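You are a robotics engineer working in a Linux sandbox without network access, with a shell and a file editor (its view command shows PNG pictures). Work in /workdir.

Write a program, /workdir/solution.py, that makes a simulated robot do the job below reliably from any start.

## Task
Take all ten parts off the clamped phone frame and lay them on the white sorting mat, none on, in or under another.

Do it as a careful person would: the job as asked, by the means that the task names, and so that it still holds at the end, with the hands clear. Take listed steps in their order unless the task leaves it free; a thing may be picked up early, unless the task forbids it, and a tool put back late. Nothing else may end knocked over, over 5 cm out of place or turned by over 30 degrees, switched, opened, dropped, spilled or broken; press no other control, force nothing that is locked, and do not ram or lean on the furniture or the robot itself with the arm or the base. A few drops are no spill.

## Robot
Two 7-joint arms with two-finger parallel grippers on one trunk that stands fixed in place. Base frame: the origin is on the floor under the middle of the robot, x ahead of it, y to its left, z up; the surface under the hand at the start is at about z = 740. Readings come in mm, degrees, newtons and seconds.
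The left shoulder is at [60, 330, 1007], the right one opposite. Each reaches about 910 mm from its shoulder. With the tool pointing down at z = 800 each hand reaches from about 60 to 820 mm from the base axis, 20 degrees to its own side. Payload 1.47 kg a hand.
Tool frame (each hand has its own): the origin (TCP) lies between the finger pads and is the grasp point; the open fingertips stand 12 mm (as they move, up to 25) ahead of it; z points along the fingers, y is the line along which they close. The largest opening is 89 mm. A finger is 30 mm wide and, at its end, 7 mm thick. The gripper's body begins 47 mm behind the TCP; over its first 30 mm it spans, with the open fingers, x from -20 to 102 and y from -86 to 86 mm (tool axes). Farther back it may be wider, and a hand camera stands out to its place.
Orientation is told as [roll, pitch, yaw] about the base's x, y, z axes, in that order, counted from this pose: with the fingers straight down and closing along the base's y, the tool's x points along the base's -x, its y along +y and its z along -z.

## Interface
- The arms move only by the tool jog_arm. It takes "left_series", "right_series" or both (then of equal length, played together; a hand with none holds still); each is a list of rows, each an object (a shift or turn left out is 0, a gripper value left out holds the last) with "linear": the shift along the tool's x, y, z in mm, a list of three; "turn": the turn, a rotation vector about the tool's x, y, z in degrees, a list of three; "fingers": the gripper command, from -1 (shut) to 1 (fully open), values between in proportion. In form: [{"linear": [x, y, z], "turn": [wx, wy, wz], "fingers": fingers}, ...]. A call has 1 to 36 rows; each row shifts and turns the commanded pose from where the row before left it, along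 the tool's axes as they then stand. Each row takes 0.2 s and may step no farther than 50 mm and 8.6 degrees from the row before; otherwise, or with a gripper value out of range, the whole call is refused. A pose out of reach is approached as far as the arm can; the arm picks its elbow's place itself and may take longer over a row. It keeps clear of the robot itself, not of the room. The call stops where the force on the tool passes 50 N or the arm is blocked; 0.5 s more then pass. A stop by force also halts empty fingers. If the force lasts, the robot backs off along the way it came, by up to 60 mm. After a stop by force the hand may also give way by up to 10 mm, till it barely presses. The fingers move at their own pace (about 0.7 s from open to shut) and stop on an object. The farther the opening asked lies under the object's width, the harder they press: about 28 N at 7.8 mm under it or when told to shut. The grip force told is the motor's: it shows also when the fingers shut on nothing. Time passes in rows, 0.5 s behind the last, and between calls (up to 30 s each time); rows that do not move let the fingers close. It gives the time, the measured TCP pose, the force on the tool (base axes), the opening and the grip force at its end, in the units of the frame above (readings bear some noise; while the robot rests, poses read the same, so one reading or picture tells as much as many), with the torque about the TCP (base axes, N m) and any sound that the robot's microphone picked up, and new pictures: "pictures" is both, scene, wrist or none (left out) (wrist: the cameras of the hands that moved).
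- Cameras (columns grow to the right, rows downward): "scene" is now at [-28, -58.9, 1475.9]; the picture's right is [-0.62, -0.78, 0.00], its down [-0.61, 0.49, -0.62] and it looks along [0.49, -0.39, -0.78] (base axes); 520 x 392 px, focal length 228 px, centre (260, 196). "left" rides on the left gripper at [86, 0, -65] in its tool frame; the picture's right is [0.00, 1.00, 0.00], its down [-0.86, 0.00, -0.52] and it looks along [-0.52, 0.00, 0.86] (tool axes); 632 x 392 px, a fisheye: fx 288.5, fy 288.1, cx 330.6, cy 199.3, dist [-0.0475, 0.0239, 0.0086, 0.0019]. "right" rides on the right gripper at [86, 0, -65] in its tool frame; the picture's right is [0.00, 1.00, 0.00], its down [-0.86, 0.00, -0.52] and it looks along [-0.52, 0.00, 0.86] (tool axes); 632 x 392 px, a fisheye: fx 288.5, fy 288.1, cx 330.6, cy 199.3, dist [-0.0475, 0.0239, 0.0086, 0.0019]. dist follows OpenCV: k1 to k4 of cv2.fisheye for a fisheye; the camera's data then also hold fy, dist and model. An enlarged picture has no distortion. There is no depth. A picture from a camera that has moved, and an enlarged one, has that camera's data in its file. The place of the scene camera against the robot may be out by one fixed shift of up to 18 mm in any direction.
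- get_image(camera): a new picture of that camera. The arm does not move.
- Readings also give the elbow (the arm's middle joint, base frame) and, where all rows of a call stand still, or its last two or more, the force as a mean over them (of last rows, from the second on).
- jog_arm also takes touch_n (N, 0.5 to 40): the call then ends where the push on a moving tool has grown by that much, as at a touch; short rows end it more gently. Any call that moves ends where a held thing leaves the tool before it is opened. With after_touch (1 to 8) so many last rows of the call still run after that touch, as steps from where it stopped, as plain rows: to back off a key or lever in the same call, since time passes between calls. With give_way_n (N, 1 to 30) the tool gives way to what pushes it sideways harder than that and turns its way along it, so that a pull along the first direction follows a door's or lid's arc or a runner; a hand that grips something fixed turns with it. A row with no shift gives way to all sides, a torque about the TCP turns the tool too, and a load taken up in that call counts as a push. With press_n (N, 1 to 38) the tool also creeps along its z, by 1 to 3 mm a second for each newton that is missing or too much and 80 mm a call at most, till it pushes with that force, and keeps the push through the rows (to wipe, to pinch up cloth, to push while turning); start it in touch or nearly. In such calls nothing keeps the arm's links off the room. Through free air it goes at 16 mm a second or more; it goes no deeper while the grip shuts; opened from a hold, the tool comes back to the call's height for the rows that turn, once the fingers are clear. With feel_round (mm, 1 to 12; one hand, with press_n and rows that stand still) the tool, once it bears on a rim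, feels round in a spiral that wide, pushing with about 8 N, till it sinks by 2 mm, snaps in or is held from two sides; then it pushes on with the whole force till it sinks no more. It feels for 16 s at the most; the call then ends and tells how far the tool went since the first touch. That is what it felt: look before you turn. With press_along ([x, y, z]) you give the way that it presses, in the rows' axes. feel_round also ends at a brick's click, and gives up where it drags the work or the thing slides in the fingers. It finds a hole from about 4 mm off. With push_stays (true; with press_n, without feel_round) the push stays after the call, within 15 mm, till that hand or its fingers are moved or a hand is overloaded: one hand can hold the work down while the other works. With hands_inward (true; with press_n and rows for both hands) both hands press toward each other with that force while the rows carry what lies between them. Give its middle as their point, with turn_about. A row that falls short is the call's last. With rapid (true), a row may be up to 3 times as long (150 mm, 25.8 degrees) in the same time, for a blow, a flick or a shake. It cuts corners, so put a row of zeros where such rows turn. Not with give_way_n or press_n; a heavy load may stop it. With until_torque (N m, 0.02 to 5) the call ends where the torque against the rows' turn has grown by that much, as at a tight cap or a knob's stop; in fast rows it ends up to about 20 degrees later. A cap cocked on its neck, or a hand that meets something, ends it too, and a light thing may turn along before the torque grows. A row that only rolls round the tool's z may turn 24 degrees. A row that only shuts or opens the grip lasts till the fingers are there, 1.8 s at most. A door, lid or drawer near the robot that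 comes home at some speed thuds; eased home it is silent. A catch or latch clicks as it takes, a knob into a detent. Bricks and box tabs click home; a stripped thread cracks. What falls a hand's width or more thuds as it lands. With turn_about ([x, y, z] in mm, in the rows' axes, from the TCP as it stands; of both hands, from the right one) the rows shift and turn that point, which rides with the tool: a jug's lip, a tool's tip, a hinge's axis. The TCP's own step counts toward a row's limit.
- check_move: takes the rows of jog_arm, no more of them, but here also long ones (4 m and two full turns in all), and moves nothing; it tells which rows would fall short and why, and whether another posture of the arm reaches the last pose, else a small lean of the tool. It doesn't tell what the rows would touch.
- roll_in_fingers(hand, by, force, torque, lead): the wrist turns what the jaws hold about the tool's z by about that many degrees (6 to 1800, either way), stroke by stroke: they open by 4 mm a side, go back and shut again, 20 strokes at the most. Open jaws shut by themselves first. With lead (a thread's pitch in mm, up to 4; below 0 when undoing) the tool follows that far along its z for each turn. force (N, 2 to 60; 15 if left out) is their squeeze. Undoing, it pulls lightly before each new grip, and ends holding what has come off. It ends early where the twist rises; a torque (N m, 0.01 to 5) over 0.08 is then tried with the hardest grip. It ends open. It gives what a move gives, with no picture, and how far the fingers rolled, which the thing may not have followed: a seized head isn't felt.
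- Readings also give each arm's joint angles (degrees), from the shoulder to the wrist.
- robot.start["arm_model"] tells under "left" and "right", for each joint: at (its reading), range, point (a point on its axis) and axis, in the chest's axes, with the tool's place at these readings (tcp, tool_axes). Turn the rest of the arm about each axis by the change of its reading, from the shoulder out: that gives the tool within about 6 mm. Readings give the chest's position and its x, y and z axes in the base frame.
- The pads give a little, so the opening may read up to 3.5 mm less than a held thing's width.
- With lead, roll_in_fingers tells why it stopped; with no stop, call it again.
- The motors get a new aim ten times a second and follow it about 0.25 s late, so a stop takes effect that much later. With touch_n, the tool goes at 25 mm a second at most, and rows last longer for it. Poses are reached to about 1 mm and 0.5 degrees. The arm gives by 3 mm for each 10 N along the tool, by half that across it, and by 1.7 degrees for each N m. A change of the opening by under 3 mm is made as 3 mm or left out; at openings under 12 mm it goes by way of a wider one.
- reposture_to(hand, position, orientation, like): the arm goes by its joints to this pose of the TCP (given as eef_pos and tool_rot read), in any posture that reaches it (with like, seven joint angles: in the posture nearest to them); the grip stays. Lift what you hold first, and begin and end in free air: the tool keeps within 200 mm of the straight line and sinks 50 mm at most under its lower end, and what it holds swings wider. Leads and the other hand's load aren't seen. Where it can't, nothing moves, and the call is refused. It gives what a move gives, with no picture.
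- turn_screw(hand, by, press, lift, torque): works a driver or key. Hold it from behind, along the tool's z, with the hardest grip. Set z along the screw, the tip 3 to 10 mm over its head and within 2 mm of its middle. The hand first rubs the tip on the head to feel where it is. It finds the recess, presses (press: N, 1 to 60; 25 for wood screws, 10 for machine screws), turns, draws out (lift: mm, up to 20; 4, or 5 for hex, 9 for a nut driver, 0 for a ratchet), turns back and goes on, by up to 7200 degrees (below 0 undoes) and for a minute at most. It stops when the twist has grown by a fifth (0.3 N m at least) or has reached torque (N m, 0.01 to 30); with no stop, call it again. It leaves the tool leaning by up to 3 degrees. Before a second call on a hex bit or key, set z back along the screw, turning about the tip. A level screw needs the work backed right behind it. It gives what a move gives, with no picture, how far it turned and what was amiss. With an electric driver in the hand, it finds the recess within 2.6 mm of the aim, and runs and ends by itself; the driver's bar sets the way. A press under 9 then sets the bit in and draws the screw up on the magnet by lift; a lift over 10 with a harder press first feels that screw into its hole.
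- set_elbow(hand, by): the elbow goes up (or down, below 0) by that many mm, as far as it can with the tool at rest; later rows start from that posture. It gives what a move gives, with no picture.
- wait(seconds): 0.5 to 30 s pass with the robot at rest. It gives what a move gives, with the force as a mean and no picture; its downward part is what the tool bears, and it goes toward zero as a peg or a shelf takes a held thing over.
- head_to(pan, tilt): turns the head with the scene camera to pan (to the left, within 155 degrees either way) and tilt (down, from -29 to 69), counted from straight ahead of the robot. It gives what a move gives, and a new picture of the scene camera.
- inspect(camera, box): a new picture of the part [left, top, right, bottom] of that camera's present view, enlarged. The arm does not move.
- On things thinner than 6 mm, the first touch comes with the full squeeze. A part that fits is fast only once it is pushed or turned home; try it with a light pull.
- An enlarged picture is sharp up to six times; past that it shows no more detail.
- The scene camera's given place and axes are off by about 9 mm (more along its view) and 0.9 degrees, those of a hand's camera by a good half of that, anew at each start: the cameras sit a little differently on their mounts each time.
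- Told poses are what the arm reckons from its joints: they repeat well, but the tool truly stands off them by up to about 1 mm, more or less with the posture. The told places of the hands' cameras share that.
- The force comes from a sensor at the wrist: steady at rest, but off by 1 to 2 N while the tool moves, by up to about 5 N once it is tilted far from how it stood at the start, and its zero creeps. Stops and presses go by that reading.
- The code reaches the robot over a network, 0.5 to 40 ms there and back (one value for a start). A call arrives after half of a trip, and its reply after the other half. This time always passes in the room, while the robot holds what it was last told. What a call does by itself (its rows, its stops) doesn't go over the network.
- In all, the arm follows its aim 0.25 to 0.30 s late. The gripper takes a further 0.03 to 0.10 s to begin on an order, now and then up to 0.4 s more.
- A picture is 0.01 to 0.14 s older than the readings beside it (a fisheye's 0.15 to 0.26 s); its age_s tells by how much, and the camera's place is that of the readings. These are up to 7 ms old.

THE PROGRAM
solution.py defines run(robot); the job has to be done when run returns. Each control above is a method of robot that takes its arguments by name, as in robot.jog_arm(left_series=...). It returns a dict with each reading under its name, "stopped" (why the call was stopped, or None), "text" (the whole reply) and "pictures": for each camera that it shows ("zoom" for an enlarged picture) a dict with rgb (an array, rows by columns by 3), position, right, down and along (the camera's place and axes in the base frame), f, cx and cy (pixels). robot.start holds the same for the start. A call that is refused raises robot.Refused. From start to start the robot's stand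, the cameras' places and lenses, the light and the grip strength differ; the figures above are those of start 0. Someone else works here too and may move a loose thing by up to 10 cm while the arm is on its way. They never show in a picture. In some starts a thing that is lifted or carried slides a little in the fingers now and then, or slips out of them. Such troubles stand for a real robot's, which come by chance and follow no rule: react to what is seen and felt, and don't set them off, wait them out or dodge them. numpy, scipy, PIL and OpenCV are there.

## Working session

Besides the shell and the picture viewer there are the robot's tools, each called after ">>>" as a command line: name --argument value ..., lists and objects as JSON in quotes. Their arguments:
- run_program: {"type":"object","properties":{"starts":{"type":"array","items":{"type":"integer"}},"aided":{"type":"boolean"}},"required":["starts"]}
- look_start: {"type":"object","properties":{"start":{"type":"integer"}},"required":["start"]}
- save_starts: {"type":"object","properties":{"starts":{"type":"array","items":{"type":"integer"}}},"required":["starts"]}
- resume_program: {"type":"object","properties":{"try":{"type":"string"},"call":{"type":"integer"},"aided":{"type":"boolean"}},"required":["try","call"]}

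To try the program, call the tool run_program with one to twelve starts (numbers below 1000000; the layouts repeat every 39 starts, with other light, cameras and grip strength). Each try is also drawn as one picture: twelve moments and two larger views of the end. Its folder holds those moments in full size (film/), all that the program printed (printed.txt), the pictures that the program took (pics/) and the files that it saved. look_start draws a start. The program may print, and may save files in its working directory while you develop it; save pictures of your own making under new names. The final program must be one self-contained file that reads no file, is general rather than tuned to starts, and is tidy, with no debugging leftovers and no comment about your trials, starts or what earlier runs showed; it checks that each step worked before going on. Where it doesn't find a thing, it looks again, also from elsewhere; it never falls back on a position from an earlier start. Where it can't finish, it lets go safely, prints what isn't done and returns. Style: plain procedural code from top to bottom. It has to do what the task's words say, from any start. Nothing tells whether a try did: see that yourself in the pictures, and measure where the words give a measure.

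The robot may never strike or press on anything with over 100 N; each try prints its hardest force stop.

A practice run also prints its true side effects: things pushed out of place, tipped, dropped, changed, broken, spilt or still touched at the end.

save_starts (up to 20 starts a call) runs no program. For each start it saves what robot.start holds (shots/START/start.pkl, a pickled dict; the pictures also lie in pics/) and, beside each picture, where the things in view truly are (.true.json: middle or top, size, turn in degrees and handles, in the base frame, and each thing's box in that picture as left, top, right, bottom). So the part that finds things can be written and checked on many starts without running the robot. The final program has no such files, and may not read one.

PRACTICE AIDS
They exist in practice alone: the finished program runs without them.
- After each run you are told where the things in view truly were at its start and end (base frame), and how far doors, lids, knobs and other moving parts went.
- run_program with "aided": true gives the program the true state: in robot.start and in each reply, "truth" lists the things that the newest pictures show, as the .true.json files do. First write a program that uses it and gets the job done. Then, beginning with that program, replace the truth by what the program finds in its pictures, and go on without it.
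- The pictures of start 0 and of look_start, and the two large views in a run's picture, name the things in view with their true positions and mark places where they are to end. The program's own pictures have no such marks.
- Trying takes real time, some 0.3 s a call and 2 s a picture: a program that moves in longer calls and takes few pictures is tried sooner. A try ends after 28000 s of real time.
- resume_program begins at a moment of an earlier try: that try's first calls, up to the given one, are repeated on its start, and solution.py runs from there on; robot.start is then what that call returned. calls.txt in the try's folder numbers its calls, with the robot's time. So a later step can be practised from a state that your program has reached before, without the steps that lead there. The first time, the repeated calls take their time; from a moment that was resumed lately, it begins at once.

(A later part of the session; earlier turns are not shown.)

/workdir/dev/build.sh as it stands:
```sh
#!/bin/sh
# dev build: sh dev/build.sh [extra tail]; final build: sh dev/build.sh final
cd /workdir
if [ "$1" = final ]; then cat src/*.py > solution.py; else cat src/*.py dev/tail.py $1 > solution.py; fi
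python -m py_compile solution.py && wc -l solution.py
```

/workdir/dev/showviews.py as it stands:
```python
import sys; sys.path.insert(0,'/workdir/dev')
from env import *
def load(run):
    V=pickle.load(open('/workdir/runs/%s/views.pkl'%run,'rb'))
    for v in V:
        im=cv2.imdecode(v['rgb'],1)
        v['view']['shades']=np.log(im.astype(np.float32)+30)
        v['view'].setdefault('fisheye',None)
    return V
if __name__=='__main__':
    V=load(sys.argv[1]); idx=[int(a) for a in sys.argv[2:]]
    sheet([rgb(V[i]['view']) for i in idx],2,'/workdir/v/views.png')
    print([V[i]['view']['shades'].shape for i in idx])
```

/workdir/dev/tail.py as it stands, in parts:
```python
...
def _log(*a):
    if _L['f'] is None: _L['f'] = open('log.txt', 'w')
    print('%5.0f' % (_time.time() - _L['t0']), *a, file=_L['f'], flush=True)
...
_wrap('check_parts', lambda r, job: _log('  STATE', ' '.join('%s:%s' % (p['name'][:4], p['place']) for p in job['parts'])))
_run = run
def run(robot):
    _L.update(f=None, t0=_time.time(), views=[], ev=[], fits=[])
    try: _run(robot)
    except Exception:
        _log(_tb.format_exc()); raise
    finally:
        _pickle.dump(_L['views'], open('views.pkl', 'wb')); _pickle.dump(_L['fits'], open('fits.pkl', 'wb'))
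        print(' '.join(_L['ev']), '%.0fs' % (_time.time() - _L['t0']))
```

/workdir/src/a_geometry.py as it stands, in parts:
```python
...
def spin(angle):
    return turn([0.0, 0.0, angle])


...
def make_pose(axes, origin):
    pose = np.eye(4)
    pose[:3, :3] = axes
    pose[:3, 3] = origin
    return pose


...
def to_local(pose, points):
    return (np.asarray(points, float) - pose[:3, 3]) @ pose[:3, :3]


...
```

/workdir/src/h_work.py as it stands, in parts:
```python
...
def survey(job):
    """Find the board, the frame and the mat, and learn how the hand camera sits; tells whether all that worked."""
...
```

```bash
cd /workdir && sed -n '/SLIDE/,/PLAN/p' runs/028_start9/log.txt | grep -v "fit \|view" | cut -c1-190 | head -16; sh dev/build.sh
```

```text
   10 SLIDE charging board [ 12.1  -20.73   0.  ]
   12    jog t926 n6 o0.0 tcp [155.63 -13.66  80.6 ] miss [-0.77  0.63  0.34] low 52.2 w0.0 F [0.1, 0.2, 0.7] q [  2  58  40  71 -23  45 -39] el 1125 
   16    jog t931 n5 t6.0 tcp [147.78   1.01  35.3 ] miss [0.78 0.   0.34] low 6.9 w0.0 F [0.3, 0.1, 0.6] q [  6  65  38  66 -24  43 -39] el 1094 
   18    jog t933 n10 t1.5 tcp [146.92   3.69  31.5 ] miss [-0.59 -0.63  4.66] low 3.1 w0.0 F [0.8, -0.1, 1.4] q [  6  66  38  65 -24  43 -40] el 1089 STOP 8 force on the tool changed by as 
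   21    jog t935 n9 p3.0 tcp [157.68 -15.14  31.3 ] miss [-2.07  0.2  -1.05] low 2.9 w0.0 F [1.0, 1.8, 4.8] q [  2  63  38  72 -24  40 -40] el 1105 
   22    jog t937 n5  tcp [168.02 -33.12  76.4 ] miss [ 2.33 -0.14 -2.94] low 48.0 w0.0 F [0.3, 0.1, 0.3] q [ -2  56  41  77 -22  43 -41] el 1137 
   24    jog t940 n9 o88.9 tcp [276.28 -61.95 189.8 ] miss [ 0.93 -1.23 -2.28] low 173.7 w88.8 F [-0.1, 0.8, 0.9] q [  6  43  22  68 -18  56   9] el 1187 
   28    jog t943 n8 o88.9 tcp [ -1.93 -26.79 216.5 ] miss [ 1.24  0.05 -1.4 ] low 201.9 w88.8 F [0.2, 0.7, 0.7] q [ 27  44  28  62 -20  71   9] el 1186 
   44    jog t955 n12 o88.9 tcp [159.23 -27.65  96.3 ] miss [-0.74 -0.64 -0.8 ] low 76.7 w88.8 F [-0.1, 0.9, 0.9] q [ 23  52  13  64 -12  57  70] el 1145 
   47    jog t959 n13 o88.9 tcp [159.09 -27.51  96.8 ] miss [ 0.35 -0.68 -0.32] low 80.0 w88.8 F [-0.1, 1.0, 0.6] q [ 14  55  28  62 -26  60  -8] el 1135 
   52    jog t964 n13 o88.9 tcp [158.45 -26.87  97.4 ] miss [ 0.1  -0.42  0.22] low 77.9 w88.8 F [-0.1, 0.4, 0.8] q [  9  59  39  61 -37  63 -89] el 1125 
   55   FIT charging board score 0.32 merit 0.26+0.00 at [158.6 -16.6   1.3] up [-0.03 -0.01  1.  ] yaw -6 v 4
   55   locate charging board True
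   55   STATE loud:mat ribb:mat ante:mat batt:mat main:mat char:loose vibr:mat larg:mat smal:mat earp:mat
   56 PLAN charging board loose m3.0 ov3.4 slack3.0 bears1 w18.0 (0, 0, 30) y [ 1.  -0.1  0. ] tcp [158.66 -16.14  29.41] spot [201.54  60.48   0.  ]
1324 solution.py
```

```bash
cd /workdir && python - <<'E'
import json,glob
t=json.load(open(glob.glob('shots/0/pics/*scene.true.json')[0]))
print(t.keys(), t['things'][1])
s=open('dev/tail.py').read()
s=s.replace("""    try: _run(robot)
""","""    try:
        _run(robot)
        if 'truth' in robot.start: _verdict(robot)
""")
s=s.replace("_run = run\n",'''def _verdict(robot):
    T = robot.get_image(camera='right').get('truth') or []
    T = {t['name']: t for t in (T['things'] if isinstance(T, dict) else T)}
    _log('TRUTH', T)
    mat = T.pop('white sorting mat', None)
    if not mat: return print('no truth')
    P = make_pose(spin(mat['yaw']), mat.get('centre', mat.get('top')))
    L = {n: to_local(P, t['centre']) for n, t in T.items() if 'frame' not in n and 'work board' not in n}
    print('TRUE', len(L), 'seen; off:', [(n, q.round()) for n, q in L.items() if np.abs(q[:2]).max() > 125 or q[2] > 7])
_run = run
''')
open('dev/tail.py','w').write(s)
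E
sh dev/build.sh
```

```text
dict_keys(['time_s', 'things']) {'name': 'blue charging board', 'centre': [436.0, -188.0, 764.0], 'size': [18.0, 46.0, 3.0], 'yaw': -90.0, 'tilt': 0, 'foot_top_z': [763.0, 766.0]}
1335 solution.py
```

>>> run_program --starts '[40,41,42,43,44,45,46,47,48,49]' --aided true

```text
start 40: the program ran to its end; ended at 397 s after 244 calls; force stops 0; side effects: none; picture: runs/029_start40/film.png
truly, at the start (base frame, mm): white sorting mat top [823.0, -238.0, 740.0], turned 135.0 degrees; blue charging board middle [583.0, 34.0, 764.0], turned -45.0 degrees; vibration motor middle [559.0, 10.0, 764.0], turned -45.0 degrees; green main board middle [647.0, -40.0, 764.0], turned -45.0 degrees; earpiece middle [669.0, -62.0, 764.0], turned -45.0 degrees; large camera module middle [684.0, -47.0, 765.0], turned -45.0 degrees; black pouch battery middle [610.0, -3.0, 764.0], turned -45.0 degrees; orange ribbon connector middle [609.0, -12.0, 768.0], turned -45.0 degrees; loudspeaker module middle [589.0, 40.0, 768.0], turned -45.0 degrees; antenna cover middle [659.0, -28.0, 768.0], turned -45.0 degrees; clamped phone frame middle [622.0, -15.0, 755.0], turned -45.0 degrees; blue work board middle [618.0, -18.0, 743.0], turned -45.0 degrees
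truly, at the end (base frame, mm): white sorting mat top [823.0, -238.0, 740.0], turned 135.0 degrees; blue charging board middle [788.0, -135.0, 741.0], turned -45.0 degrees; vibration motor middle [829.0, -378.0, 742.0], turned -90.0 degrees; green main board middle [710.0, -225.0, 741.0], turned -45.0 degrees; earpiece middle [828.0, -175.0, 742.0], turned 45.0 degrees; small camera module middle [851.0, -354.0, 743.0], turned -45.0 degrees; large camera module middle [761.0, -185.0, 744.0], turned -45.0 degrees; black pouch battery middle [807.0, -241.0, 743.0], turned -135.0 degrees; orange ribbon connector middle [841.0, -322.0, 742.0], turned 45.0 degrees; loudspeaker module middle [773.0, -320.0, 742.0], turned -135.0 degrees; antenna cover middle [740.0, -275.0, 742.0], turned 135.0 degrees; clamped phone frame middle [620.0, -17.0, 755.0], turned -45.0 degrees; blue work board middle [618.0, -18.0, 743.0], turned -45.0 degrees
All ten parts lie apart on the mat.
TRUE 10 seen; off: []
 486s

start 41: the program ran to its end; ended at 416 s after 253 calls; force stops 0; side effects: none; picture: runs/029_start41/film.png
truly, at the start (base frame, mm): white sorting mat top [858.0, -202.0, 740.0], turned 135.0 degrees; blue charging board middle [618.0, 69.0, 764.0], turned -45.0 degrees; vibration motor middle [594.0, 45.0, 764.0], turned -45.0 degrees; green main board middle [682.0, -5.0, 764.0], turned -45.0 degrees; earpiece middle [704.0, -27.0, 764.0], turned -45.0 degrees; small camera module middle [689.0, -42.0, 765.0], turned -45.0 degrees; large camera module middle [720.0, -11.0, 765.0], turned -45.0 degrees; black pouch battery middle [645.0, 33.0, 764.0], turned -45.0 degrees; orange ribbon connector middle [644.0, 23.0, 768.0], turned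 -45.0 degrees; loudspeaker module middle [624.0, 76.0, 768.0], turned -45.0 degrees; antenna cover middle [694.0, 7.0, 768.0], turned -45.0 degrees; clamped phone frame middle [657.0, 20.0, 755.0], turned -45.0 degrees; blue work board middle [653.0, 17.0, 743.0], turned -45.0 degrees
truly, at the end (base frame, mm): white sorting mat top [858.0, -202.0, 740.0], turned 135.0 degrees; blue charging board middle [768.0, -144.0, 741.0], turned -45.0 degrees; vibration motor middle [836.0, -314.0, 742.0], turned -90.0 degrees; green main board middle [728.0, -206.0, 741.0], turned -135.0 degrees; earpiece middle [893.0, -303.0, 742.0], turned 1.0 degrees; small camera module middle [859.0, -291.0, 743.0], turned 45.0 degrees; large camera module middle [863.0, -342.0, 744.0], turned -135.0 degrees; black pouch battery middle [808.0, -195.0, 743.0], turned 45.0 degrees; orange ribbon connector middle [842.0, -252.0, 742.0], turned 45.0 degrees; loudspeaker module middle [768.0, -246.0, 742.0], turned -135.0 degrees; antenna cover middle [819.0, -97.0, 742.0], turned 163.0 degrees; clamped phone frame middle [655.0, 20.0, 755.0], turned -45.0 degrees; blue work board middle [653.0, 17.0, 743.0], turned -45.0 degrees
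All ten parts lie apart on the mat.
TRUE 10 seen; off: []
carry:anten locate:anten+ 504s

start 42: the program ran to its end; ended at 394 s after 247 calls; force stops 0; side effects: none; picture: runs/029_start42/film.png
truly, at the start (base frame, mm): white sorting mat top [788.0, -202.0, 740.0], turned 135.0 degrees; blue charging board middle [547.0, 69.0, 764.0], turned -45.0 degrees; vibration motor middle [523.0, 45.0, 764.0], turned -45.0 degrees; green main board middle [612.0, -5.0, 764.0], turned -45.0 degrees; small camera module middle [619.0, -42.0, 765.0], turned -45.0 degrees; black pouch battery middle [574.0, 33.0, 764.0], turned -45.0 degrees; orange ribbon connector middle [573.0, 23.0, 768.0], turned -45.0 degrees; loudspeaker module middle [554.0, 76.0, 768.0], turned -45.0 degrees; antenna cover middle [624.0, 7.0, 768.0], turned -45.0 degrees; clamped phone frame middle [586.0, 20.0, 755.0], turned -45.0 degrees; blue work board middle [583.0, 17.0, 743.0], turned -45.0 degrees
truly, at the end (base frame, mm): white sorting mat top [788.0, -202.0, 740.0], turned 135.0 degrees; blue charging board middle [793.0, -128.0, 741.0], turned -45.0 degrees; vibration motor middle [737.0, -287.0, 742.0], turned -144.0 degrees; green main board middle [680.0, -218.0, 741.0], turned -135.0 degrees; earpiece middle [730.0, -133.0, 742.0], turned 45.0 degrees; small camera module middle [713.0, -264.0, 743.0], turned -135.0 degrees; large camera module middle [719.0, -179.0, 744.0], turned -135.0 degrees; black pouch battery middle [832.0, -235.0, 743.0], turned 45.0 degrees; orange ribbon connector middle [782.0, -275.0, 742.0], turned -45.0 degrees; loudspeaker module middle [777.0, -326.0, 742.0], turned -135.0 degrees; antenna cover middle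 [770.0, -195.0, 742.0], turned -135.0 degrees; clamped phone frame middle [586.0, 20.0, 755.0], turned -45.0 degrees; blue work board middle [583.0, 17.0, 743.0], turned -45.0 degrees
All ten parts lie apart on the mat.
TRUE 10 seen; off: []
 486s

start 43: the program ran to its end; ended at 379 s after 264 calls; force stops 0; side effects: none; picture: runs/029_start43/film.png
truly, at the start (base frame, mm): white sorting mat top [858.0, -132.0, 740.0], turned 135.0 degrees; blue charging board middle [618.0, 140.0, 764.0], turned -45.0 degrees; vibration motor middle [594.0, 116.0, 764.0], turned -45.0 degrees; green main board middle [682.0, 66.0, 764.0], turned -45.0 degrees; earpiece middle [704.0, 44.0, 764.0], turned -45.0 degrees; large camera module middle [720.0, 59.0, 765.0], turned -45.0 degrees; black pouch battery middle [645.0, 103.0, 764.0], turned -45.0 degrees; orange ribbon connector middle [644.0, 94.0, 768.0], turned -45.0 degrees; loudspeaker module middle [624.0, 146.0, 768.0], turned -45.0 degrees; antenna cover middle [694.0, 78.0, 768.0], turned -45.0 degrees; clamped phone frame middle [657.0, 91.0, 755.0], turned -45.0 degrees; blue work board middle [653.0, 88.0, 743.0], turned -45.0 degrees
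truly, at the end (base frame, mm): white sorting mat top [858.0, -132.0, 740.0], turned 135.0 degrees; blue charging board middle [897.0, -204.0, 741.0], turned -90.0 degrees; vibration motor middle [858.0, -266.0, 742.0], turned -90.0 degrees; green main board middle [807.0, -58.0, 741.0], turned -45.0 degrees; earpiece middle [858.0, -119.0, 742.0], turned -46.0 degrees; small camera module middle [836.0, -97.0, 743.0], turned 45.0 degrees; large camera module middle [880.0, -232.0, 744.0], turned -90.0 degrees; black pouch battery middle [750.0, -125.0, 743.0], turned -45.0 degrees; orange ribbon connector middle [853.0, -193.0, 742.0], turned 45.0 degrees; loudspeaker module middle [784.0, -181.0, 742.0], turned -45.0 degrees; antenna cover middle [829.0, -148.0, 742.0], turned -45.0 degrees; clamped phone frame middle [655.0, 90.0, 755.0], turned -45.0 degrees; blue work board middle [653.0, 88.0, 743.0], turned -45.0 degrees
All ten parts lie apart on the mat.
TRUE 10 seen; off: []
 450s

start 44: the program ran to its end; ended at 404 s after 253 calls; force stops 0; side effects: none; picture: runs/029_start44/film.png
truly, at the start (base frame, mm): white sorting mat top [464.0, -600.0, 740.0], turned 90.0 degrees; blue charging board middle [486.0, -238.0, 764.0], turned -90.0 degrees; vibration motor middle [452.0, -238.0, 764.0], turned -90.0 degrees; green main board middle [479.0, -336.0, 764.0], turned -90.0 degrees; earpiece middle [479.0, -367.0, 764.0], turned -90.0 degrees; small camera module middle [458.0, -367.0, 765.0], turned -90.0 degrees; large camera module middle [501.0, -367.0, 765.0], turned -90.0 degrees; black pouch battery middle [479.0, -283.0, 764.0], turned -90.0 degrees; orange ribbon connector middle [472.0, -289.0, 768.0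], turned -90.0 degrees; loudspeaker module middle [495.0, -238.0, 768.0], turned -90.0 degrees; antenna cover middle [496.0, -336.0, 768.0], turned -90.0 degrees; clamped phone frame middle [479.0, -300.0, 755.0], turned -90.0 degrees; blue work board middle [474.0, -300.0, 743.0], turned -90.0 degrees
truly, at the end (base frame, mm): white sorting mat top [464.0, -600.0, 740.0], turned 90.0 degrees; blue charging board middle [503.0, -576.0, 741.0], turned -90.0 degrees; vibration motor middle [465.0, -664.0, 742.0], turned -98.0 degrees; green main board middle [391.0, -623.0, 741.0], turned -90.0 degrees; earpiece middle [560.0, -575.0, 742.0], turned 90.0 degrees; small camera module middle [368.0, -575.0, 743.0], turned 90.0 degrees; large camera module middle [455.0, -623.0, 744.0], turned -180.0 degrees; black pouch battery middle [536.0, -639.0, 743.0], turned 90.0 degrees; orange ribbon connector middle [513.0, -703.0, 742.0], turned 180.0 degrees; loudspeaker module middle [369.0, -696.0, 742.0], turned 180.0 degrees; antenna cover middle [417.0, -687.0, 742.0], turned 90.0 degrees; clamped phone frame middle [477.0, -300.0, 755.0], turned -90.0 degrees; blue work board middle [474.0, -300.0, 743.0], turned -90.0 degrees
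All ten parts lie apart on the mat.
TRUE 10 seen; off: []
 487s

start 45: the program ran to its end; ended at 393 s after 252 calls; force stops 0; side effects: none; picture: runs/029_start45/film.png
truly, at the start (base frame, mm): white sorting mat top [788.0, -132.0, 740.0], turned 135.0 degrees; blue charging board middle [547.0, 140.0, 764.0], turned -45.0 degrees; green main board middle [612.0, 66.0, 764.0], turned -45.0 degrees; large camera module middle [649.0, 59.0, 765.0], turned -45.0 degrees; black pouch battery middle [574.0, 103.0, 764.0], turned -45.0 degrees; orange ribbon connector middle [573.0, 94.0, 768.0], turned -45.0 degrees; loudspeaker module middle [554.0, 146.0, 768.0], turned -45.0 degrees; antenna cover middle [624.0, 78.0, 768.0], turned -45.0 degrees; clamped phone frame middle [586.0, 91.0, 755.0], turned -45.0 degrees; blue work board middle [583.0, 88.0, 743.0], turned -45.0 degrees
truly, at the end (base frame, mm): white sorting mat top [788.0, -132.0, 740.0], turned 135.0 degrees; blue charging board middle [788.0, -39.0, 741.0], turned -45.0 degrees; vibration motor middle [792.0, -272.0, 742.0], turned -153.0 degrees; green main board middle [715.0, -79.0, 741.0], turned -45.0 degrees; earpiece middle [646.0, -124.0, 742.0], turned -45.0 degrees; small camera module middle [850.0, -215.0, 743.0], turned 45.0 degrees; large camera module middle [726.0, -204.0, 744.0], turned -135.0 degrees; black pouch battery middle [795.0, -125.0, 743.0], turned -135.0 degrees; orange ribbon connector middle [776.0, -197.0, 742.0], turned -45.0 degrees; loudspeaker module middle [765.0, -243.0, 742.0], turned -135.0 degrees; antenna cover middle [686.0, -153.0, 742.0], turned 135.0 degrees; clamped phone frame middle [584.0, 91.0, 755.0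], turned -45.0 degrees; blue work board middle [583.0, 88.0, 743.0], turned -45.0 degrees
All ten parts lie apart on the mat.
TRUE 10 seen; off: []
 479s

start 46: the program ran to its end; ended at 81 s after 47 calls; force stops 0; side effects: none; picture: runs/029_start46/film.png
truly, at the start (base frame, mm): white sorting mat top [823.0, -167.0, 740.0], turned 135.0 degrees; blue charging board middle [583.0, 105.0, 764.0], turned -45.0 degrees; vibration motor middle [559.0, 81.0, 764.0], turned -45.0 degrees; green main board middle [647.0, 30.0, 764.0], turned -45.0 degrees; earpiece middle [669.0, 8.0, 764.0], turned -45.0 degrees; large camera module middle [684.0, 24.0, 765.0], turned -45.0 degrees; black pouch battery middle [610.0, 68.0, 764.0], turned -45.0 degrees; orange ribbon connector middle [609.0, 59.0, 768.0], turned -45.0 degrees; loudspeaker module middle [589.0, 111.0, 768.0], turned -45.0 degrees; antenna cover middle [659.0, 42.0, 768.0], turned -45.0 degrees; clamped phone frame middle [622.0, 56.0, 755.0], turned -45.0 degrees; blue work board middle [618.0, 52.0, 743.0], turned -45.0 degrees
truly, at the end (base frame, mm): white sorting mat top [823.0, -167.0, 740.0], turned 135.0 degrees; blue charging board middle [583.0, 105.0, 764.0], turned -45.0 degrees; vibration motor middle [559.0, 81.0, 764.0], turned -45.0 degrees; green main board middle [647.0, 30.0, 764.0], turned -45.0 degrees; earpiece middle [669.0, 8.0, 764.0], turned -45.0 degrees; small camera module middle [654.0, -6.0, 765.0], turned -45.0 degrees; large camera module middle [684.0, 24.0, 765.0], turned -45.0 degrees; black pouch battery middle [610.0, 68.0, 764.0], turned -45.0 degrees; orange ribbon connector middle [609.0, 59.0, 768.0], turned -45.0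 degrees; loudspeaker module middle [589.0, 111.0, 768.0], turned -45.0 degrees; antenna cover middle [659.0, 42.0, 768.0], turned -45.0 degrees; clamped phone frame middle [622.0, 56.0, 755.0], turned -45.0 degrees; blue work board middle [618.0, 52.0, 743.0], turned -45.0 degrees
The work board, the phone frame or the mat was not found.
Not laid on the mat: loudspeaker, ribbon connector, antenna cover, battery, main board, charging board, vibration motor, large camera, small camera, earpiece
TRUE 10 seen; off: [('blue charging board', array([362., -23.,  24.])), ('vibration motor', array([362.,  11.,  24.])), ('green main board', array([264., -15.,  24.])), ('earpiece', array([233., -15.,  24.])), ('small camera module', array([233.,   6.,  25.])), ('large camera module', array([233., -37.,  25.])), ('black pouch battery', array([317., -16.,  24.])), ('orange ribbon connector', array([311.,  -8.,  28.])), ('loudspeaker module', array([362., -31.,  28.])), ('antenna cover', array([264., -32.,  28.]))]
 100s

start 47: the program ran to its end; ended at 402 s after 249 calls; force stops 0; side effects: none; picture: runs/029_start47/film.png
truly, at the start (base frame, mm): white sorting mat top [514.0, -550.0, 740.0], turned 90.0 degrees; blue charging board middle [536.0, -188.0, 764.0], turned -90.0 degrees; vibration motor middle [502.0, -188.0, 764.0], turned -90.0 degrees; green main board middle [529.0, -286.0, 764.0], turned -90.0 degrees; earpiece middle [529.0, -317.0, 764.0], turned -90.0 degrees; small camera module middle [508.0, -317.0, 765.0], turned -90.0 degrees; large camera module middle [551.0, -317.0, 765.0], turned -90.0 degrees; black pouch battery middle [529.0, -233.0, 764.0], turned -90.0 degrees; orange ribbon connector middle [522.0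, -239.0, 768.0], turned -90.0 degrees; loudspeaker module middle [545.0, -188.0, 768.0], turned -90.0 degrees; antenna cover middle [546.0, -286.0, 768.0], turned -90.0 degrees; clamped phone frame middle [529.0, -250.0, 755.0], turned -90.0 degrees; blue work board middle [524.0, -250.0, 743.0], turned -90.0 degrees
truly, at the end (base frame, mm): white sorting mat top [514.0, -550.0, 740.0], turned 90.0 degrees; blue charging board middle [516.0, -532.0, 741.0], turned -90.0 degrees; vibration motor middle [505.0, -613.0, 742.0], turned -90.0 degrees; green main board middle [443.0, -588.0, 741.0], turned -90.0 degrees; earpiece middle [459.0, -540.0, 742.0], turned -90.0 degrees; small camera module middle [419.0, -540.0, 743.0], turned 90.0 degrees; large camera module middle [507.0, -573.0, 744.0], turned -180.0 degrees; black pouch battery middle [587.0, -588.0, 743.0], turned 90.0 degrees; orange ribbon connector middle [564.0, -653.0, 742.0], turned 180.0 degrees; loudspeaker module middle [418.0, -644.0, 742.0], turned -180.0 degrees; antenna cover middle [466.0, -644.0, 742.0], turned -180.0 degrees; clamped phone frame middle [526.0, -250.0, 755.0], turned -90.0 degrees; blue work board middle [524.0, -250.0, 743.0], turned -90.0 degrees
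All ten parts lie apart on the mat.
TRUE 10 seen; off: []
 492s

start 48: the program ran to its end; ended at 447 s after 282 calls; force stops 0; side effects: none; picture: runs/029_start48/film.png
truly, at the start (base frame, mm): white sorting mat top [788.0, -61.0, 740.0], turned 135.0 degrees; blue charging board middle [547.0, 211.0, 764.0], turned -45.0 degrees; vibration motor middle [523.0, 187.0, 764.0], turned -45.0 degrees; green main board middle [612.0, 136.0, 764.0], turned -45.0 degrees; earpiece middle [634.0, 115.0, 764.0], turned -45.0 degrees; small camera module middle [619.0, 100.0, 765.0], turned -45.0 degrees; large camera module middle [649.0, 130.0, 765.0], turned -45.0 degrees; black pouch battery middle [574.0, 174.0, 764.0], turned -45.0 degrees; orange ribbon connector middle [573.0, 165.0, 768.0], turned -45.0 degrees; loudspeaker module middle [554.0, 217.0, 768.0], turned -45.0 degrees; antenna cover middle [624.0, 148.0, 768.0], turned -45.0 degrees; clamped phone frame middle [586.0, 162.0, 755.0], turned -45.0 degrees; blue work board middle [583.0, 158.0, 743.0], turned -45.0 degrees
truly, at the end (base frame, mm): white sorting mat top [788.0, -61.0, 740.0], turned 135.0 degrees; blue charging board middle [771.0, 25.0, 741.0], turned -45.0 degrees; vibration motor middle [794.0, -8.0, 742.0], turned -72.0 degrees; green main board middle [777.0, -70.0, 741.0], turned -45.0 degrees; earpiece middle [748.0, -31.0, 742.0], turned -46.0 degrees; small camera module middle [845.0, -118.0, 743.0], turned 46.0 degrees; large camera module middle [826.0, -158.0, 744.0], turned -45.0 degrees; black pouch battery middle [687.0, -59.0, 743.0], turned -135.0 degrees; orange ribbon connector middle [787.0, -127.0, 742.0], turned 45.0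 degrees; loudspeaker module middle [788.0, -184.0, 742.0], turned -45.0 degrees; antenna cover middle [726.0, -122.0, 742.0], turned -135.0 degrees; clamped phone frame middle [583.0, 158.0, 755.0], turned -45.0 degrees; blue work board middle [583.0, 158.0, 743.0], turned -45.0 degrees
All ten parts lie apart on the mat.
TRUE 10 seen; off: []
take_hold:vibra locate:vibra+ 558s

start 49: the program ran to its end; ended at 409 s after 249 calls; force stops 0; side effects: none; picture: runs/029_start49/film.png
truly, at the start (base frame, mm): white sorting mat top [414.0, -550.0, 740.0], turned 90.0 degrees; blue charging board middle [436.0, -188.0, 764.0], turned -90.0 degrees; vibration motor middle [402.0, -188.0, 764.0], turned -90.0 degrees; green main board middle [429.0, -286.0, 764.0], turned -90.0 degrees; earpiece middle [429.0, -317.0, 764.0], turned -90.0 degrees; small camera module middle [408.0, -317.0, 765.0], turned -90.0 degrees; large camera module middle [451.0, -317.0, 765.0], turned -90.0 degrees; black pouch battery middle [429.0, -233.0, 764.0], turned -90.0 degrees; orange ribbon connector middle [422.0, -239.0, 768.0], turned -90.0 degrees; loudspeaker module middle [445.0, -188.0, 768.0], turned -90.0 degrees; antenna cover middle [446.0, -286.0, 768.0], turned -90.0 degrees; clamped phone frame middle [429.0, -250.0, 755.0], turned -90.0 degrees; blue work board middle [424.0, -250.0, 743.0], turned -90.0 degrees
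truly, at the end (base frame, mm): white sorting mat top [414.0, -550.0, 740.0], turned 90.0 degrees; blue charging board middle [455.0, -525.0, 741.0], turned -90.0 degrees; vibration motor middle [414.0, -612.0, 742.0], turned -90.0 degrees; green main board middle [343.0, -573.0, 741.0], turned -90.0 degrees; earpiece middle [511.0, -532.0, 742.0], turned -90.0 degrees; small camera module middle [319.0, -524.0, 743.0], turned 90.0 degrees; large camera module middle [406.0, -572.0, 744.0], turned -180.0 degrees; black pouch battery middle [486.0, -589.0, 743.0], turned 90.0 degrees; orange ribbon connector middle [463.0, -653.0, 742.0], turned -180.0 degrees; loudspeaker module middle [318.0, -644.0, 742.0], turned -180.0 degrees; antenna cover middle [366.0, -637.0, 742.0], turned 90.0 degrees; clamped phone frame middle [426.0, -250.0, 755.0], turned -90.0 degrees; blue work board middle [424.0, -250.0, 743.0], turned -90.0 degrees
All ten parts lie apart on the mat.
TRUE 10 seen; off: []
 501s
```

```bash
cd /workdir
grep -v "jog" runs/029_start46/log.txt | awk '/fit frame/ {printf "%s ", $NF; next} {print ""; printf "%s", substr($0,1,110)}' | grep -v TRUTH | head -40; echo; for s in 40 41 42 43 44 45 47 48 49; do grep -h "fit frame" runs/029_start$s/log.txt | grep -v "mount \[0. 0. 0.\]" | awk '{printf "%s ", substr($NF,2)}'; echo; done
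```

```text
    3    sheet board [646.  60. 740.] 0.94
    9    view 0s0.46 s0.27 s0.25 s0.24 s0.20 s0.12 
   19    view 1s0.28 s0.17 s0.25 s0.16 s0.19 s0.11 
   27    view 2s0.23 s0.18 s0.17 s0.15 s0.13 s0.09 
   33    view 3s0.30 s0.21 s0.23 s0.23 s0.14 s0.14 
   38    view 4s0.30 s0.18 s0.24 s0.19 s0.18 s0.13 s0.30 
   44    view 5s0.37 s0.26 s0.26 s0.24 s0.21 s0.14 
   51    view 6s0.28 s0.17 s0.21 s0.17 s0.14 s0.09 
   56    view 7s0.29 s0.22 s0.17 s0.18 s0.13 s0.09 
   61    view 8s0.33 s0.24 s0.22 s0.23 s0.14 s0.11 
   67    view 9s0.28 s0.19 s0.23 s0.18 s0.17 s0.12 s0.30 
   73    view 10s0.41 s0.28 s0.26 s0.25 s0.22 s0.14 
   80    view 11s0.28 s0.20 s0.19 s0.12 s0.23 s0.16 
   86    view 12s0.19 s0.15 s0.19 s0.19 s0.17 s0.15 
   91    view 13s0.27 s0.21 s0.14 s0.13 s0.20 s0.24 
   97    view 14s0.28 s0.17 s0.23 s0.18 s0.18 s0.12 s0.28 

0.61 0.51 0.59 0.52 0.48 0.52 0.47 0.49 0.45 0.40 0.46 
0.53 0.48 0.53 0.46 0.46 0.41 0.48 0.37 0.36 0.32 0.41 
0.56 0.47 0.56 0.50 0.48 0.48 0.41 0.48 0.42 0.32 0.40 
0.58 0.52 0.56 0.49 0.37 0.50 0.46 0.43 0.34 0.43 0.46 
0.58 0.49 0.47 0.52 0.52 0.36 0.42 0.49 0.40 0.38 0.34 
0.51 0.47 0.51 0.45 0.45 0.43 0.38 0.46 0.40 0.29 0.39 
0.54 0.51 0.52 0.49 0.49 0.48 0.43 0.51 0.43 0.33 0.50 
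0.59 0.50 0.58 0.45 0.47 0.50 0.25 0.19 0.22 0.35 0.45 
0.56 0.52 0.49 0.50 0.51 0.50 0.47 0.52 0.43 0.36 0.49 
```

```bash
cd /workdir && sed -n '/PLAN antenna cover seat/,/locate antenna/p' runs/029_start41/log.txt | grep -v "fit \|view\|o88" | cut -c1-200; sed -n '/PLAN vibration motor seat/,/locate vibr/p' runs/029_start48/log.txt | grep -v "view\|o88" | cut -c1-200 | grep -v "fit [^f]"
```

```text
  145 PLAN antenna cover seat m5.4 ov4.3 slack3.0 bears1 w26.0 (0, 1, -22) y [-0. -1.  0.] tcp [37.68 17.   54.55] spot [274.16 -55.11   0.  ]
  149    jog t119 n12 o46.0 tcp [26.25 17.21 81.6 ] miss [ 0.47  0.21 -0.64] low 54.1 w46.3 F [0.1, 0.6, 1.3] q [ 57  66 -46  56  22  64  71] el 1093 
  151   aim_at antenna cover True
  152    open 32.0 -> 32.4 F [-0.1, 0.7, 1.3] tcp [25.97 17.16 82.  ]
  153    jog t122 n3 t6.0 tcp [34.38 16.76 61.5 ] miss [ 0.46 -0.24  0.34] low 32.8 w32.4 F [0.1, 1.2, 1.4] q [ 56  68 -45  56  22  62  71] el 1084 
  155    jog t125 n10 t1.5 tcp [37.35 17.03 53.3 ] miss [0.61 0.09 1.  ] low 24.6 w31.9 F [0.3, 1.4, 2.3] q [ 56  69 -45  56  22  61  71] el 1079 
  157    open 0 -> 25.9 F [-1.6, 0.4, 4.4] tcp [37.42 16.82 53.8 ]
  157   take_hold antenna cover True
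  159    jog t128 n5  tcp [38.06 17.59 60.6 ] miss [0.21 0.65 0.08] low 31.6 w25.9 F [-0.5, 1.0, 1.3] q [ 56  68 -45  56  22  62  71] el 1081 
  161    jog t128 n1  tcp [38.55 17.09 68.8 ] miss [-0.4   0.15  0.26] low 39.8 w25.9 F [-0.2, 1.0, 1.2] q [ 56  68 -47  56  24  63  70] el 1083 
  163    jog t130 n16  tcp [148.32 -15.43  68.6 ] miss [ 62.24 113.58  24.14] low 40.2 w0.0 F [-0.4, 0.8, 0.1] q [ 43  54 -31  78  25  35  11] el 1144 STOP 8 held thing left the tool; the comma
  163   carry antenna cover False
  164    open 33.0 -> 32.9 F [-0.3, 0.3, 0.3] tcp [148.39 -15.36  68.6 ]
  165    jog t133 n2  tcp [144.91 -18.24  80.1 ] miss [-0.2   0.24  0.03] low 51.4 w32.9 F [-0.4, 0.8, 0.2] q [ 44  52 -32  80  24  35  11] el 1152 
  195   FIT antenna cover score 0.39 merit 0.21+0.12 at [197.8  31.1   2. ] up [-0.   -0.04 -1.  ] yaw -152 v 18
  195   locate antenna cover True
  280 PLAN vibration motor seat m3.3 ov3.9 slack1.2 bears1 w10.0 (0, 0, 22) y [ 1. -0.  0.] tcp [-62.   -22.52  50.54] spot [251.37 -22.73   0.14]
  284    jog t227 n4 o30.0 tcp [-62.47 -35.14  80.5 ] miss [0.48 0.47 0.73] low 51.7 w30.1 F [0.5, 0.0, -0.1] q [52 38 -5 96  4 24  1] el 1205 
  285    fit frame 6 d [-0.37 -0.99  0.  ] [ 0.    0.   -0.26] mount [-0.25 -2.86 -2.13] [-0.03  0.3  -0.18] s0.25
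  285   aim_at vibration motor True
  286    open 12.4 -> 12.8 F [0.4, 0.2, -0.1] tcp [-62.8  -33.96  81.2 ]
  288    jog t231 n3 t6.0 tcp [-62.34 -24.92  57.7 ] miss [-0.46  0.34  0.64] low 28.7 w12.8 F [0.3, 0.2, 0.1] q [52 42 -4 94  4 22  1] el 1189 
  288    jog t231 n1  tcp [-62.2  -24.92  57.5 ] miss [-0.61  0.37  0.8 ] low 28.5 w12.8 F [0.6, 0.0, 0.1] q [52 42 -4 94  4 22  1] el 1188 
  291    jog t234 n9 t1.5 tcp [-62.26 -21.73  50.5 ] miss [-0.78  0.33  1.63] low 21.5 w12.8 F [0.7, -0.1, 0.0] q [52 44 -4 92  4 22  1] el 1183 STOP 9 force on the tool changed by as muc
  292    open 0 -> 12.4 F [0.9, -0.3, 0.1] tcp [-62.04 -21.81  50.5 ]
  292   take_hold vibration motor False
  295    open 12.4 -> 12.1 F [0.8, -0.9, 0.6] tcp [-62.12 -22.3   50.6 ]
  296    jog t238 n3  tcp [-62.1 -35.1  79. ] miss [ 1.72 -0.19 -0.39] low 50.0 w11.5 F [0.6, -0.1, -0.1] q [53 38 -5 97  3 23  2] el 1204 
  326   FIT vibration motor score 0.39 merit 0.32-0.04 at [-62.2 -29.2  24.2] up [ 0.01 -0.01  1.  ] yaw -154 v 27
  326   locate vibration motor True
```

```bash
cd /workdir && for s in 44 48 49; do grep -h "PLAN\|fit frame [0-9]* d.*mount \[ *-\?[0-9]\.[0-9]\|open 0 \|open 1[0-9]\.[0-9] ->XX" runs/029_start$s/log.txt | sed -e 's/mount.*s0/s0/' -e 's/ y \[.*//' -e 's/tcp.*//' | awk '/PLAN/ {printf "\n%s", substr($0,12,70); next} {printf " |%s", substr($0,9,60)}' | sed -e 's/  */ /g' -e 's/fit frame//' | cut -c1-200; echo; done; python dev/showviews.py 029_start46 1 2 3 4
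```

```text
 |  11 d [-0.05 -0.02 0. ] [ 0. 0. -0.07] s0.5
loudspeaker seat m6.3 ov4.0 slack3.0 bears1 w17.0 (0, 0, 0) |  11 d [-0.34 -0.87 0. ] [0. 0. 0.01] s0.49 | open 0 -> 16.7 F [0.1, 1.0, -0.2] 
ribbon connector seat m4.7 ov3.0 slack3.0 bears1 w11.0 (0, 1, -8) |  10 d [0.32 0.53 0. ] [0. 0. 0.45] s0.47 | open 0 -> 10.8 F [-1.0, 0.1, 0.5] 
antenna cover seat m6.5 ov4.5 slack3.0 bears1 w26.0 (0, 1, 8) |  9 d [-0.14 0.06 0. ] [ 0. 0. -0.05] s0.52 | open 0 -> 26.0 F [-2.7, -1.1, 2.9] 
battery seat m4.2 ov2.6 slack3.0 bears1 w62.0 (0, 1, 22) |  8 d [0.17 0.37 0. ] [ 0. 0. -0.04] s0.52 | open 0 -> 61.9 F [-1.8, -0.4, 4.2] 
main board seat m3.9 ov4.3 slack1.2 bears1 w34.0 (0, 0, -15) |  7 d [ 0.11 -0.46 0. ] [ 0. 0. -0.02] s0.36 | open 0 -> 34.0 F [-0.2, 0.4, 0.9] 
vibration motor seat m3.4 ov3.9 slack1.2 bears1 w10.0 (0, 0, 15) |  6 d [-1.92 -0.67 0. ] [ 0. 0. -0.38] s0.42 | open 0 -> 9.7 F [-0.5, -0.2, 0.9] 
large camera seat m5.9 ov3.6 slack3.0 bears1 w13.0 (0, 0, 0) |  5 d [-0.46 0.12 0. ] [ 0. 0. -0.33] s0.49 | open 0 -> 12.7 F [-0.2, 0.3, 0.6] 
small camera seat m3.9 ov3.7 slack1.2 bears1 w9.0 (0, 1, -8) |  4 d [1.08 0.12 0. ] [ 0. 0. -0.15] s0.40 | open 0 -> 8.7 F [-1.4, -0.3, -0.1] 
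earpiece seat m5.6 ov3.4 slack3.0 bears1 w13.0 (0, 1, 0) |  3 d [0.29 0.29 0. ] [ 0. 0. -0.06] s0.38 | open 0 -> 12.7 F [0.0, -0.5, -0.1] 
charging board seat m1.4 ov2.2 slack3.0 bears1 w18.0 (0, 0, -22) |  2 d [-0.4 -0.21 0. ] [0. 0. 0.33] s0.34 | open 0 -> 17.3 F [-0.1, -1.1, 0.1] 

 |  11 d [0.03 0.04 0. ] [0. 0. 0.02] s0.59
loudspeaker seat m6.0 ov4.0 slack3.0 bears1 w17.0 (0, 0, 15) |  11 d [-0.34 0.39 0. ] [0. 0. 0.07] s0.50 | open 0 -> 16.7 F [0.3, 0.2, 0.1] 
ribbon connector seat m3.1 ov3.3 slack2.0 bears1 w11.2 (0, 1, -15) |  10 d [-0.28 -0.83 0. ] [0. 0. 0.5] s0.58 | open 0 -> 11.2 F [-0.5, -0.7, 0.2] 
antenna cover seat m4.1 ov3.2 slack3.0 bears1 w32.0 (0, 0, 15) |  9 d [-0.88 -0.05 0. ] [0. 0. 0.12] s0.45 | open 0 -> 32.0 F [2.2, 1.3, 0.0] 
battery seat m2.5 ov3.3 slack0.6 bears0 w56.0 (0, 0, 8) |  8 d [0.06 0.14 0. ] [ 0. 0. -0.07] s0.47 | open 0 -> 56.0 F [0.3, 0.0, -0.1] 
main board seat m2.4 ov2.8 slack1.2 bears1 w34.0 (0, 0, 30) |  7 d [-0.12 -0.03 0. ] [ 0. 0. -0.16] s0.50 | open 0 -> 34.0 F [1.6, 2.4, 2.0] 
vibration motor seat m3.3 ov3.9 slack1.2 bears1 w10.0 (0, 0, 22) |  6 d [-0.37 -0.99 0. ] [ 0. 0. -0.26] s0.25 | open 0 -> 12.4 F [0.9, -0.3, 0.1] 
large camera seat m5.4 ov3.9 slack3.0 bears1 w13.0 (0, 0, 30) |  5 d [-0.13 -0.65 0. ] [ 0. 0. -0.23] s0.19 | open 0 -> 13.1 F [0.9, -0.1, 0.5] 
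small camera seat m3.6 ov4.6 slack1.2 bears0 w9.0 (0, 1, -40) |  4 d [ 0.16 -0.59 0. ] [ 0. 0. -0.07] s0.22 | open 0 -> 7.2 F [-3.3, -4.2, 1.8] 
earpiece seat m3.4 ov2.7 slack3.0 bears1 w9.3 (0, 0, 22) |  3 d [-0.93 -1.34 0. ] [ 0. 0. -0.09] s0.35 | open 0 -> 9.2 F [-0.2, 0.4, 0.5] 
charging board seat m1.6 ov2.4 slack3.0 bears1 w18.0 (0, 0, 30) |  2 d [-0.45 0.6 0. ] [0. 0. 0.13] s0.45 | open 0 -> 17.3 F [1.4, -0.8, 0.8] 
vibration motor loose m2.8 ov3.9 slack1.2 bears1 w10.0 (60, 1, 30) | open 0 -> 9.5 F [0.3, 1.2, 2.7] 

 |  11 d [0.02 0.02 0. ] [ 0. 0. -0.01] s0.56
loudspeaker seat m6.3 ov4.0 slack3.0 bears1 w17.0 (0, 0, 0) |  11 d [0.09 0.77 0. ] [0. 0. 0.03] s0.52 | open 0 -> 16.9 F [-0.2, -1.1, 0.1] 
ribbon connector seat m4.7 ov3.0 slack3.0 bears1 w11.0 (0, 1, -8) |  10 d [-1.49 0.12 0. ] [0. 0. 0.37] s0.49 | open 0 -> 10.9 F [-0.3, 0.3, 0.1] 
antenna cover seat m6.5 ov4.5 slack3.0 bears1 w26.0 (0, 1, 8) |  9 d [-0.23 -0.84 0. ] [0. 0. 0.07] s0.50 | open 0 -> 26.0 F [-0.9, -0.1, 2.8] 
battery seat m4.2 ov2.6 slack3.0 bears1 w62.0 (0, 1, 22) |  8 d [-1.42 -0.56 0. ] [ 0. 0. -0.65] s0.51 | open 0 -> 61.9 F [-1.9, -0.2, 5.7] 
main board seat m3.9 ov4.3 slack1.2 bears1 w34.0 (0, 0, -15) |  7 d [0.5 0.23 0. ] [0. 0. 0.] s0.50 | open 0 -> 34.1 F [0.3, -3.0, 0.7] 
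vibration motor seat m3.4 ov3.9 slack1.2 bears1 w10.0 (0, 0, 15) |  6 d [0.04 1.06 0. ] [0. 0. 0.16] s0.47 | open 0 -> 9.6 F [-0.6, 0.5, 1.7] 
large camera seat m5.9 ov3.6 slack3.0 bears1 w13.0 (0, 0, 0) |  5 d [ 0.12 -0.81 0. ] [ 0. 0. -0.1] s0.52 | open 0 -> 12.7 F [-0.1, -2.0, 0.8] 
small camera seat m3.9 ov3.7 slack1.2 bears1 w9.0 (0, 1, -8) |  4 d [-0.71 0.01 0. ] [ 0. 0. -0.1] s0.43 | open 0 -> 8.8 F [0.8, 0.2, 0.3] 
earpiece seat m5.6 ov3.4 slack3.0 bears1 w13.0 (0, 1, 0) |  3 d [ 0.35 -0.75 0. ] [0. 0. 0.05] s0.36 | open 0 -> 12.7 F [0.0, 0.5, 0.0] 
charging board seat m1.4 ov2.2 slack3.0 bears1 w18.0 (0, 0, -22) |  2 d [0.39 1.01 0. ] [ 0. 0. -0.04] s0.49 | open 0 -> 16.4 F [-0.3, -2.8, 0.4] 

[(632, 632, 3), (632, 632, 3), (632, 632, 3), (632, 632, 3)]
```

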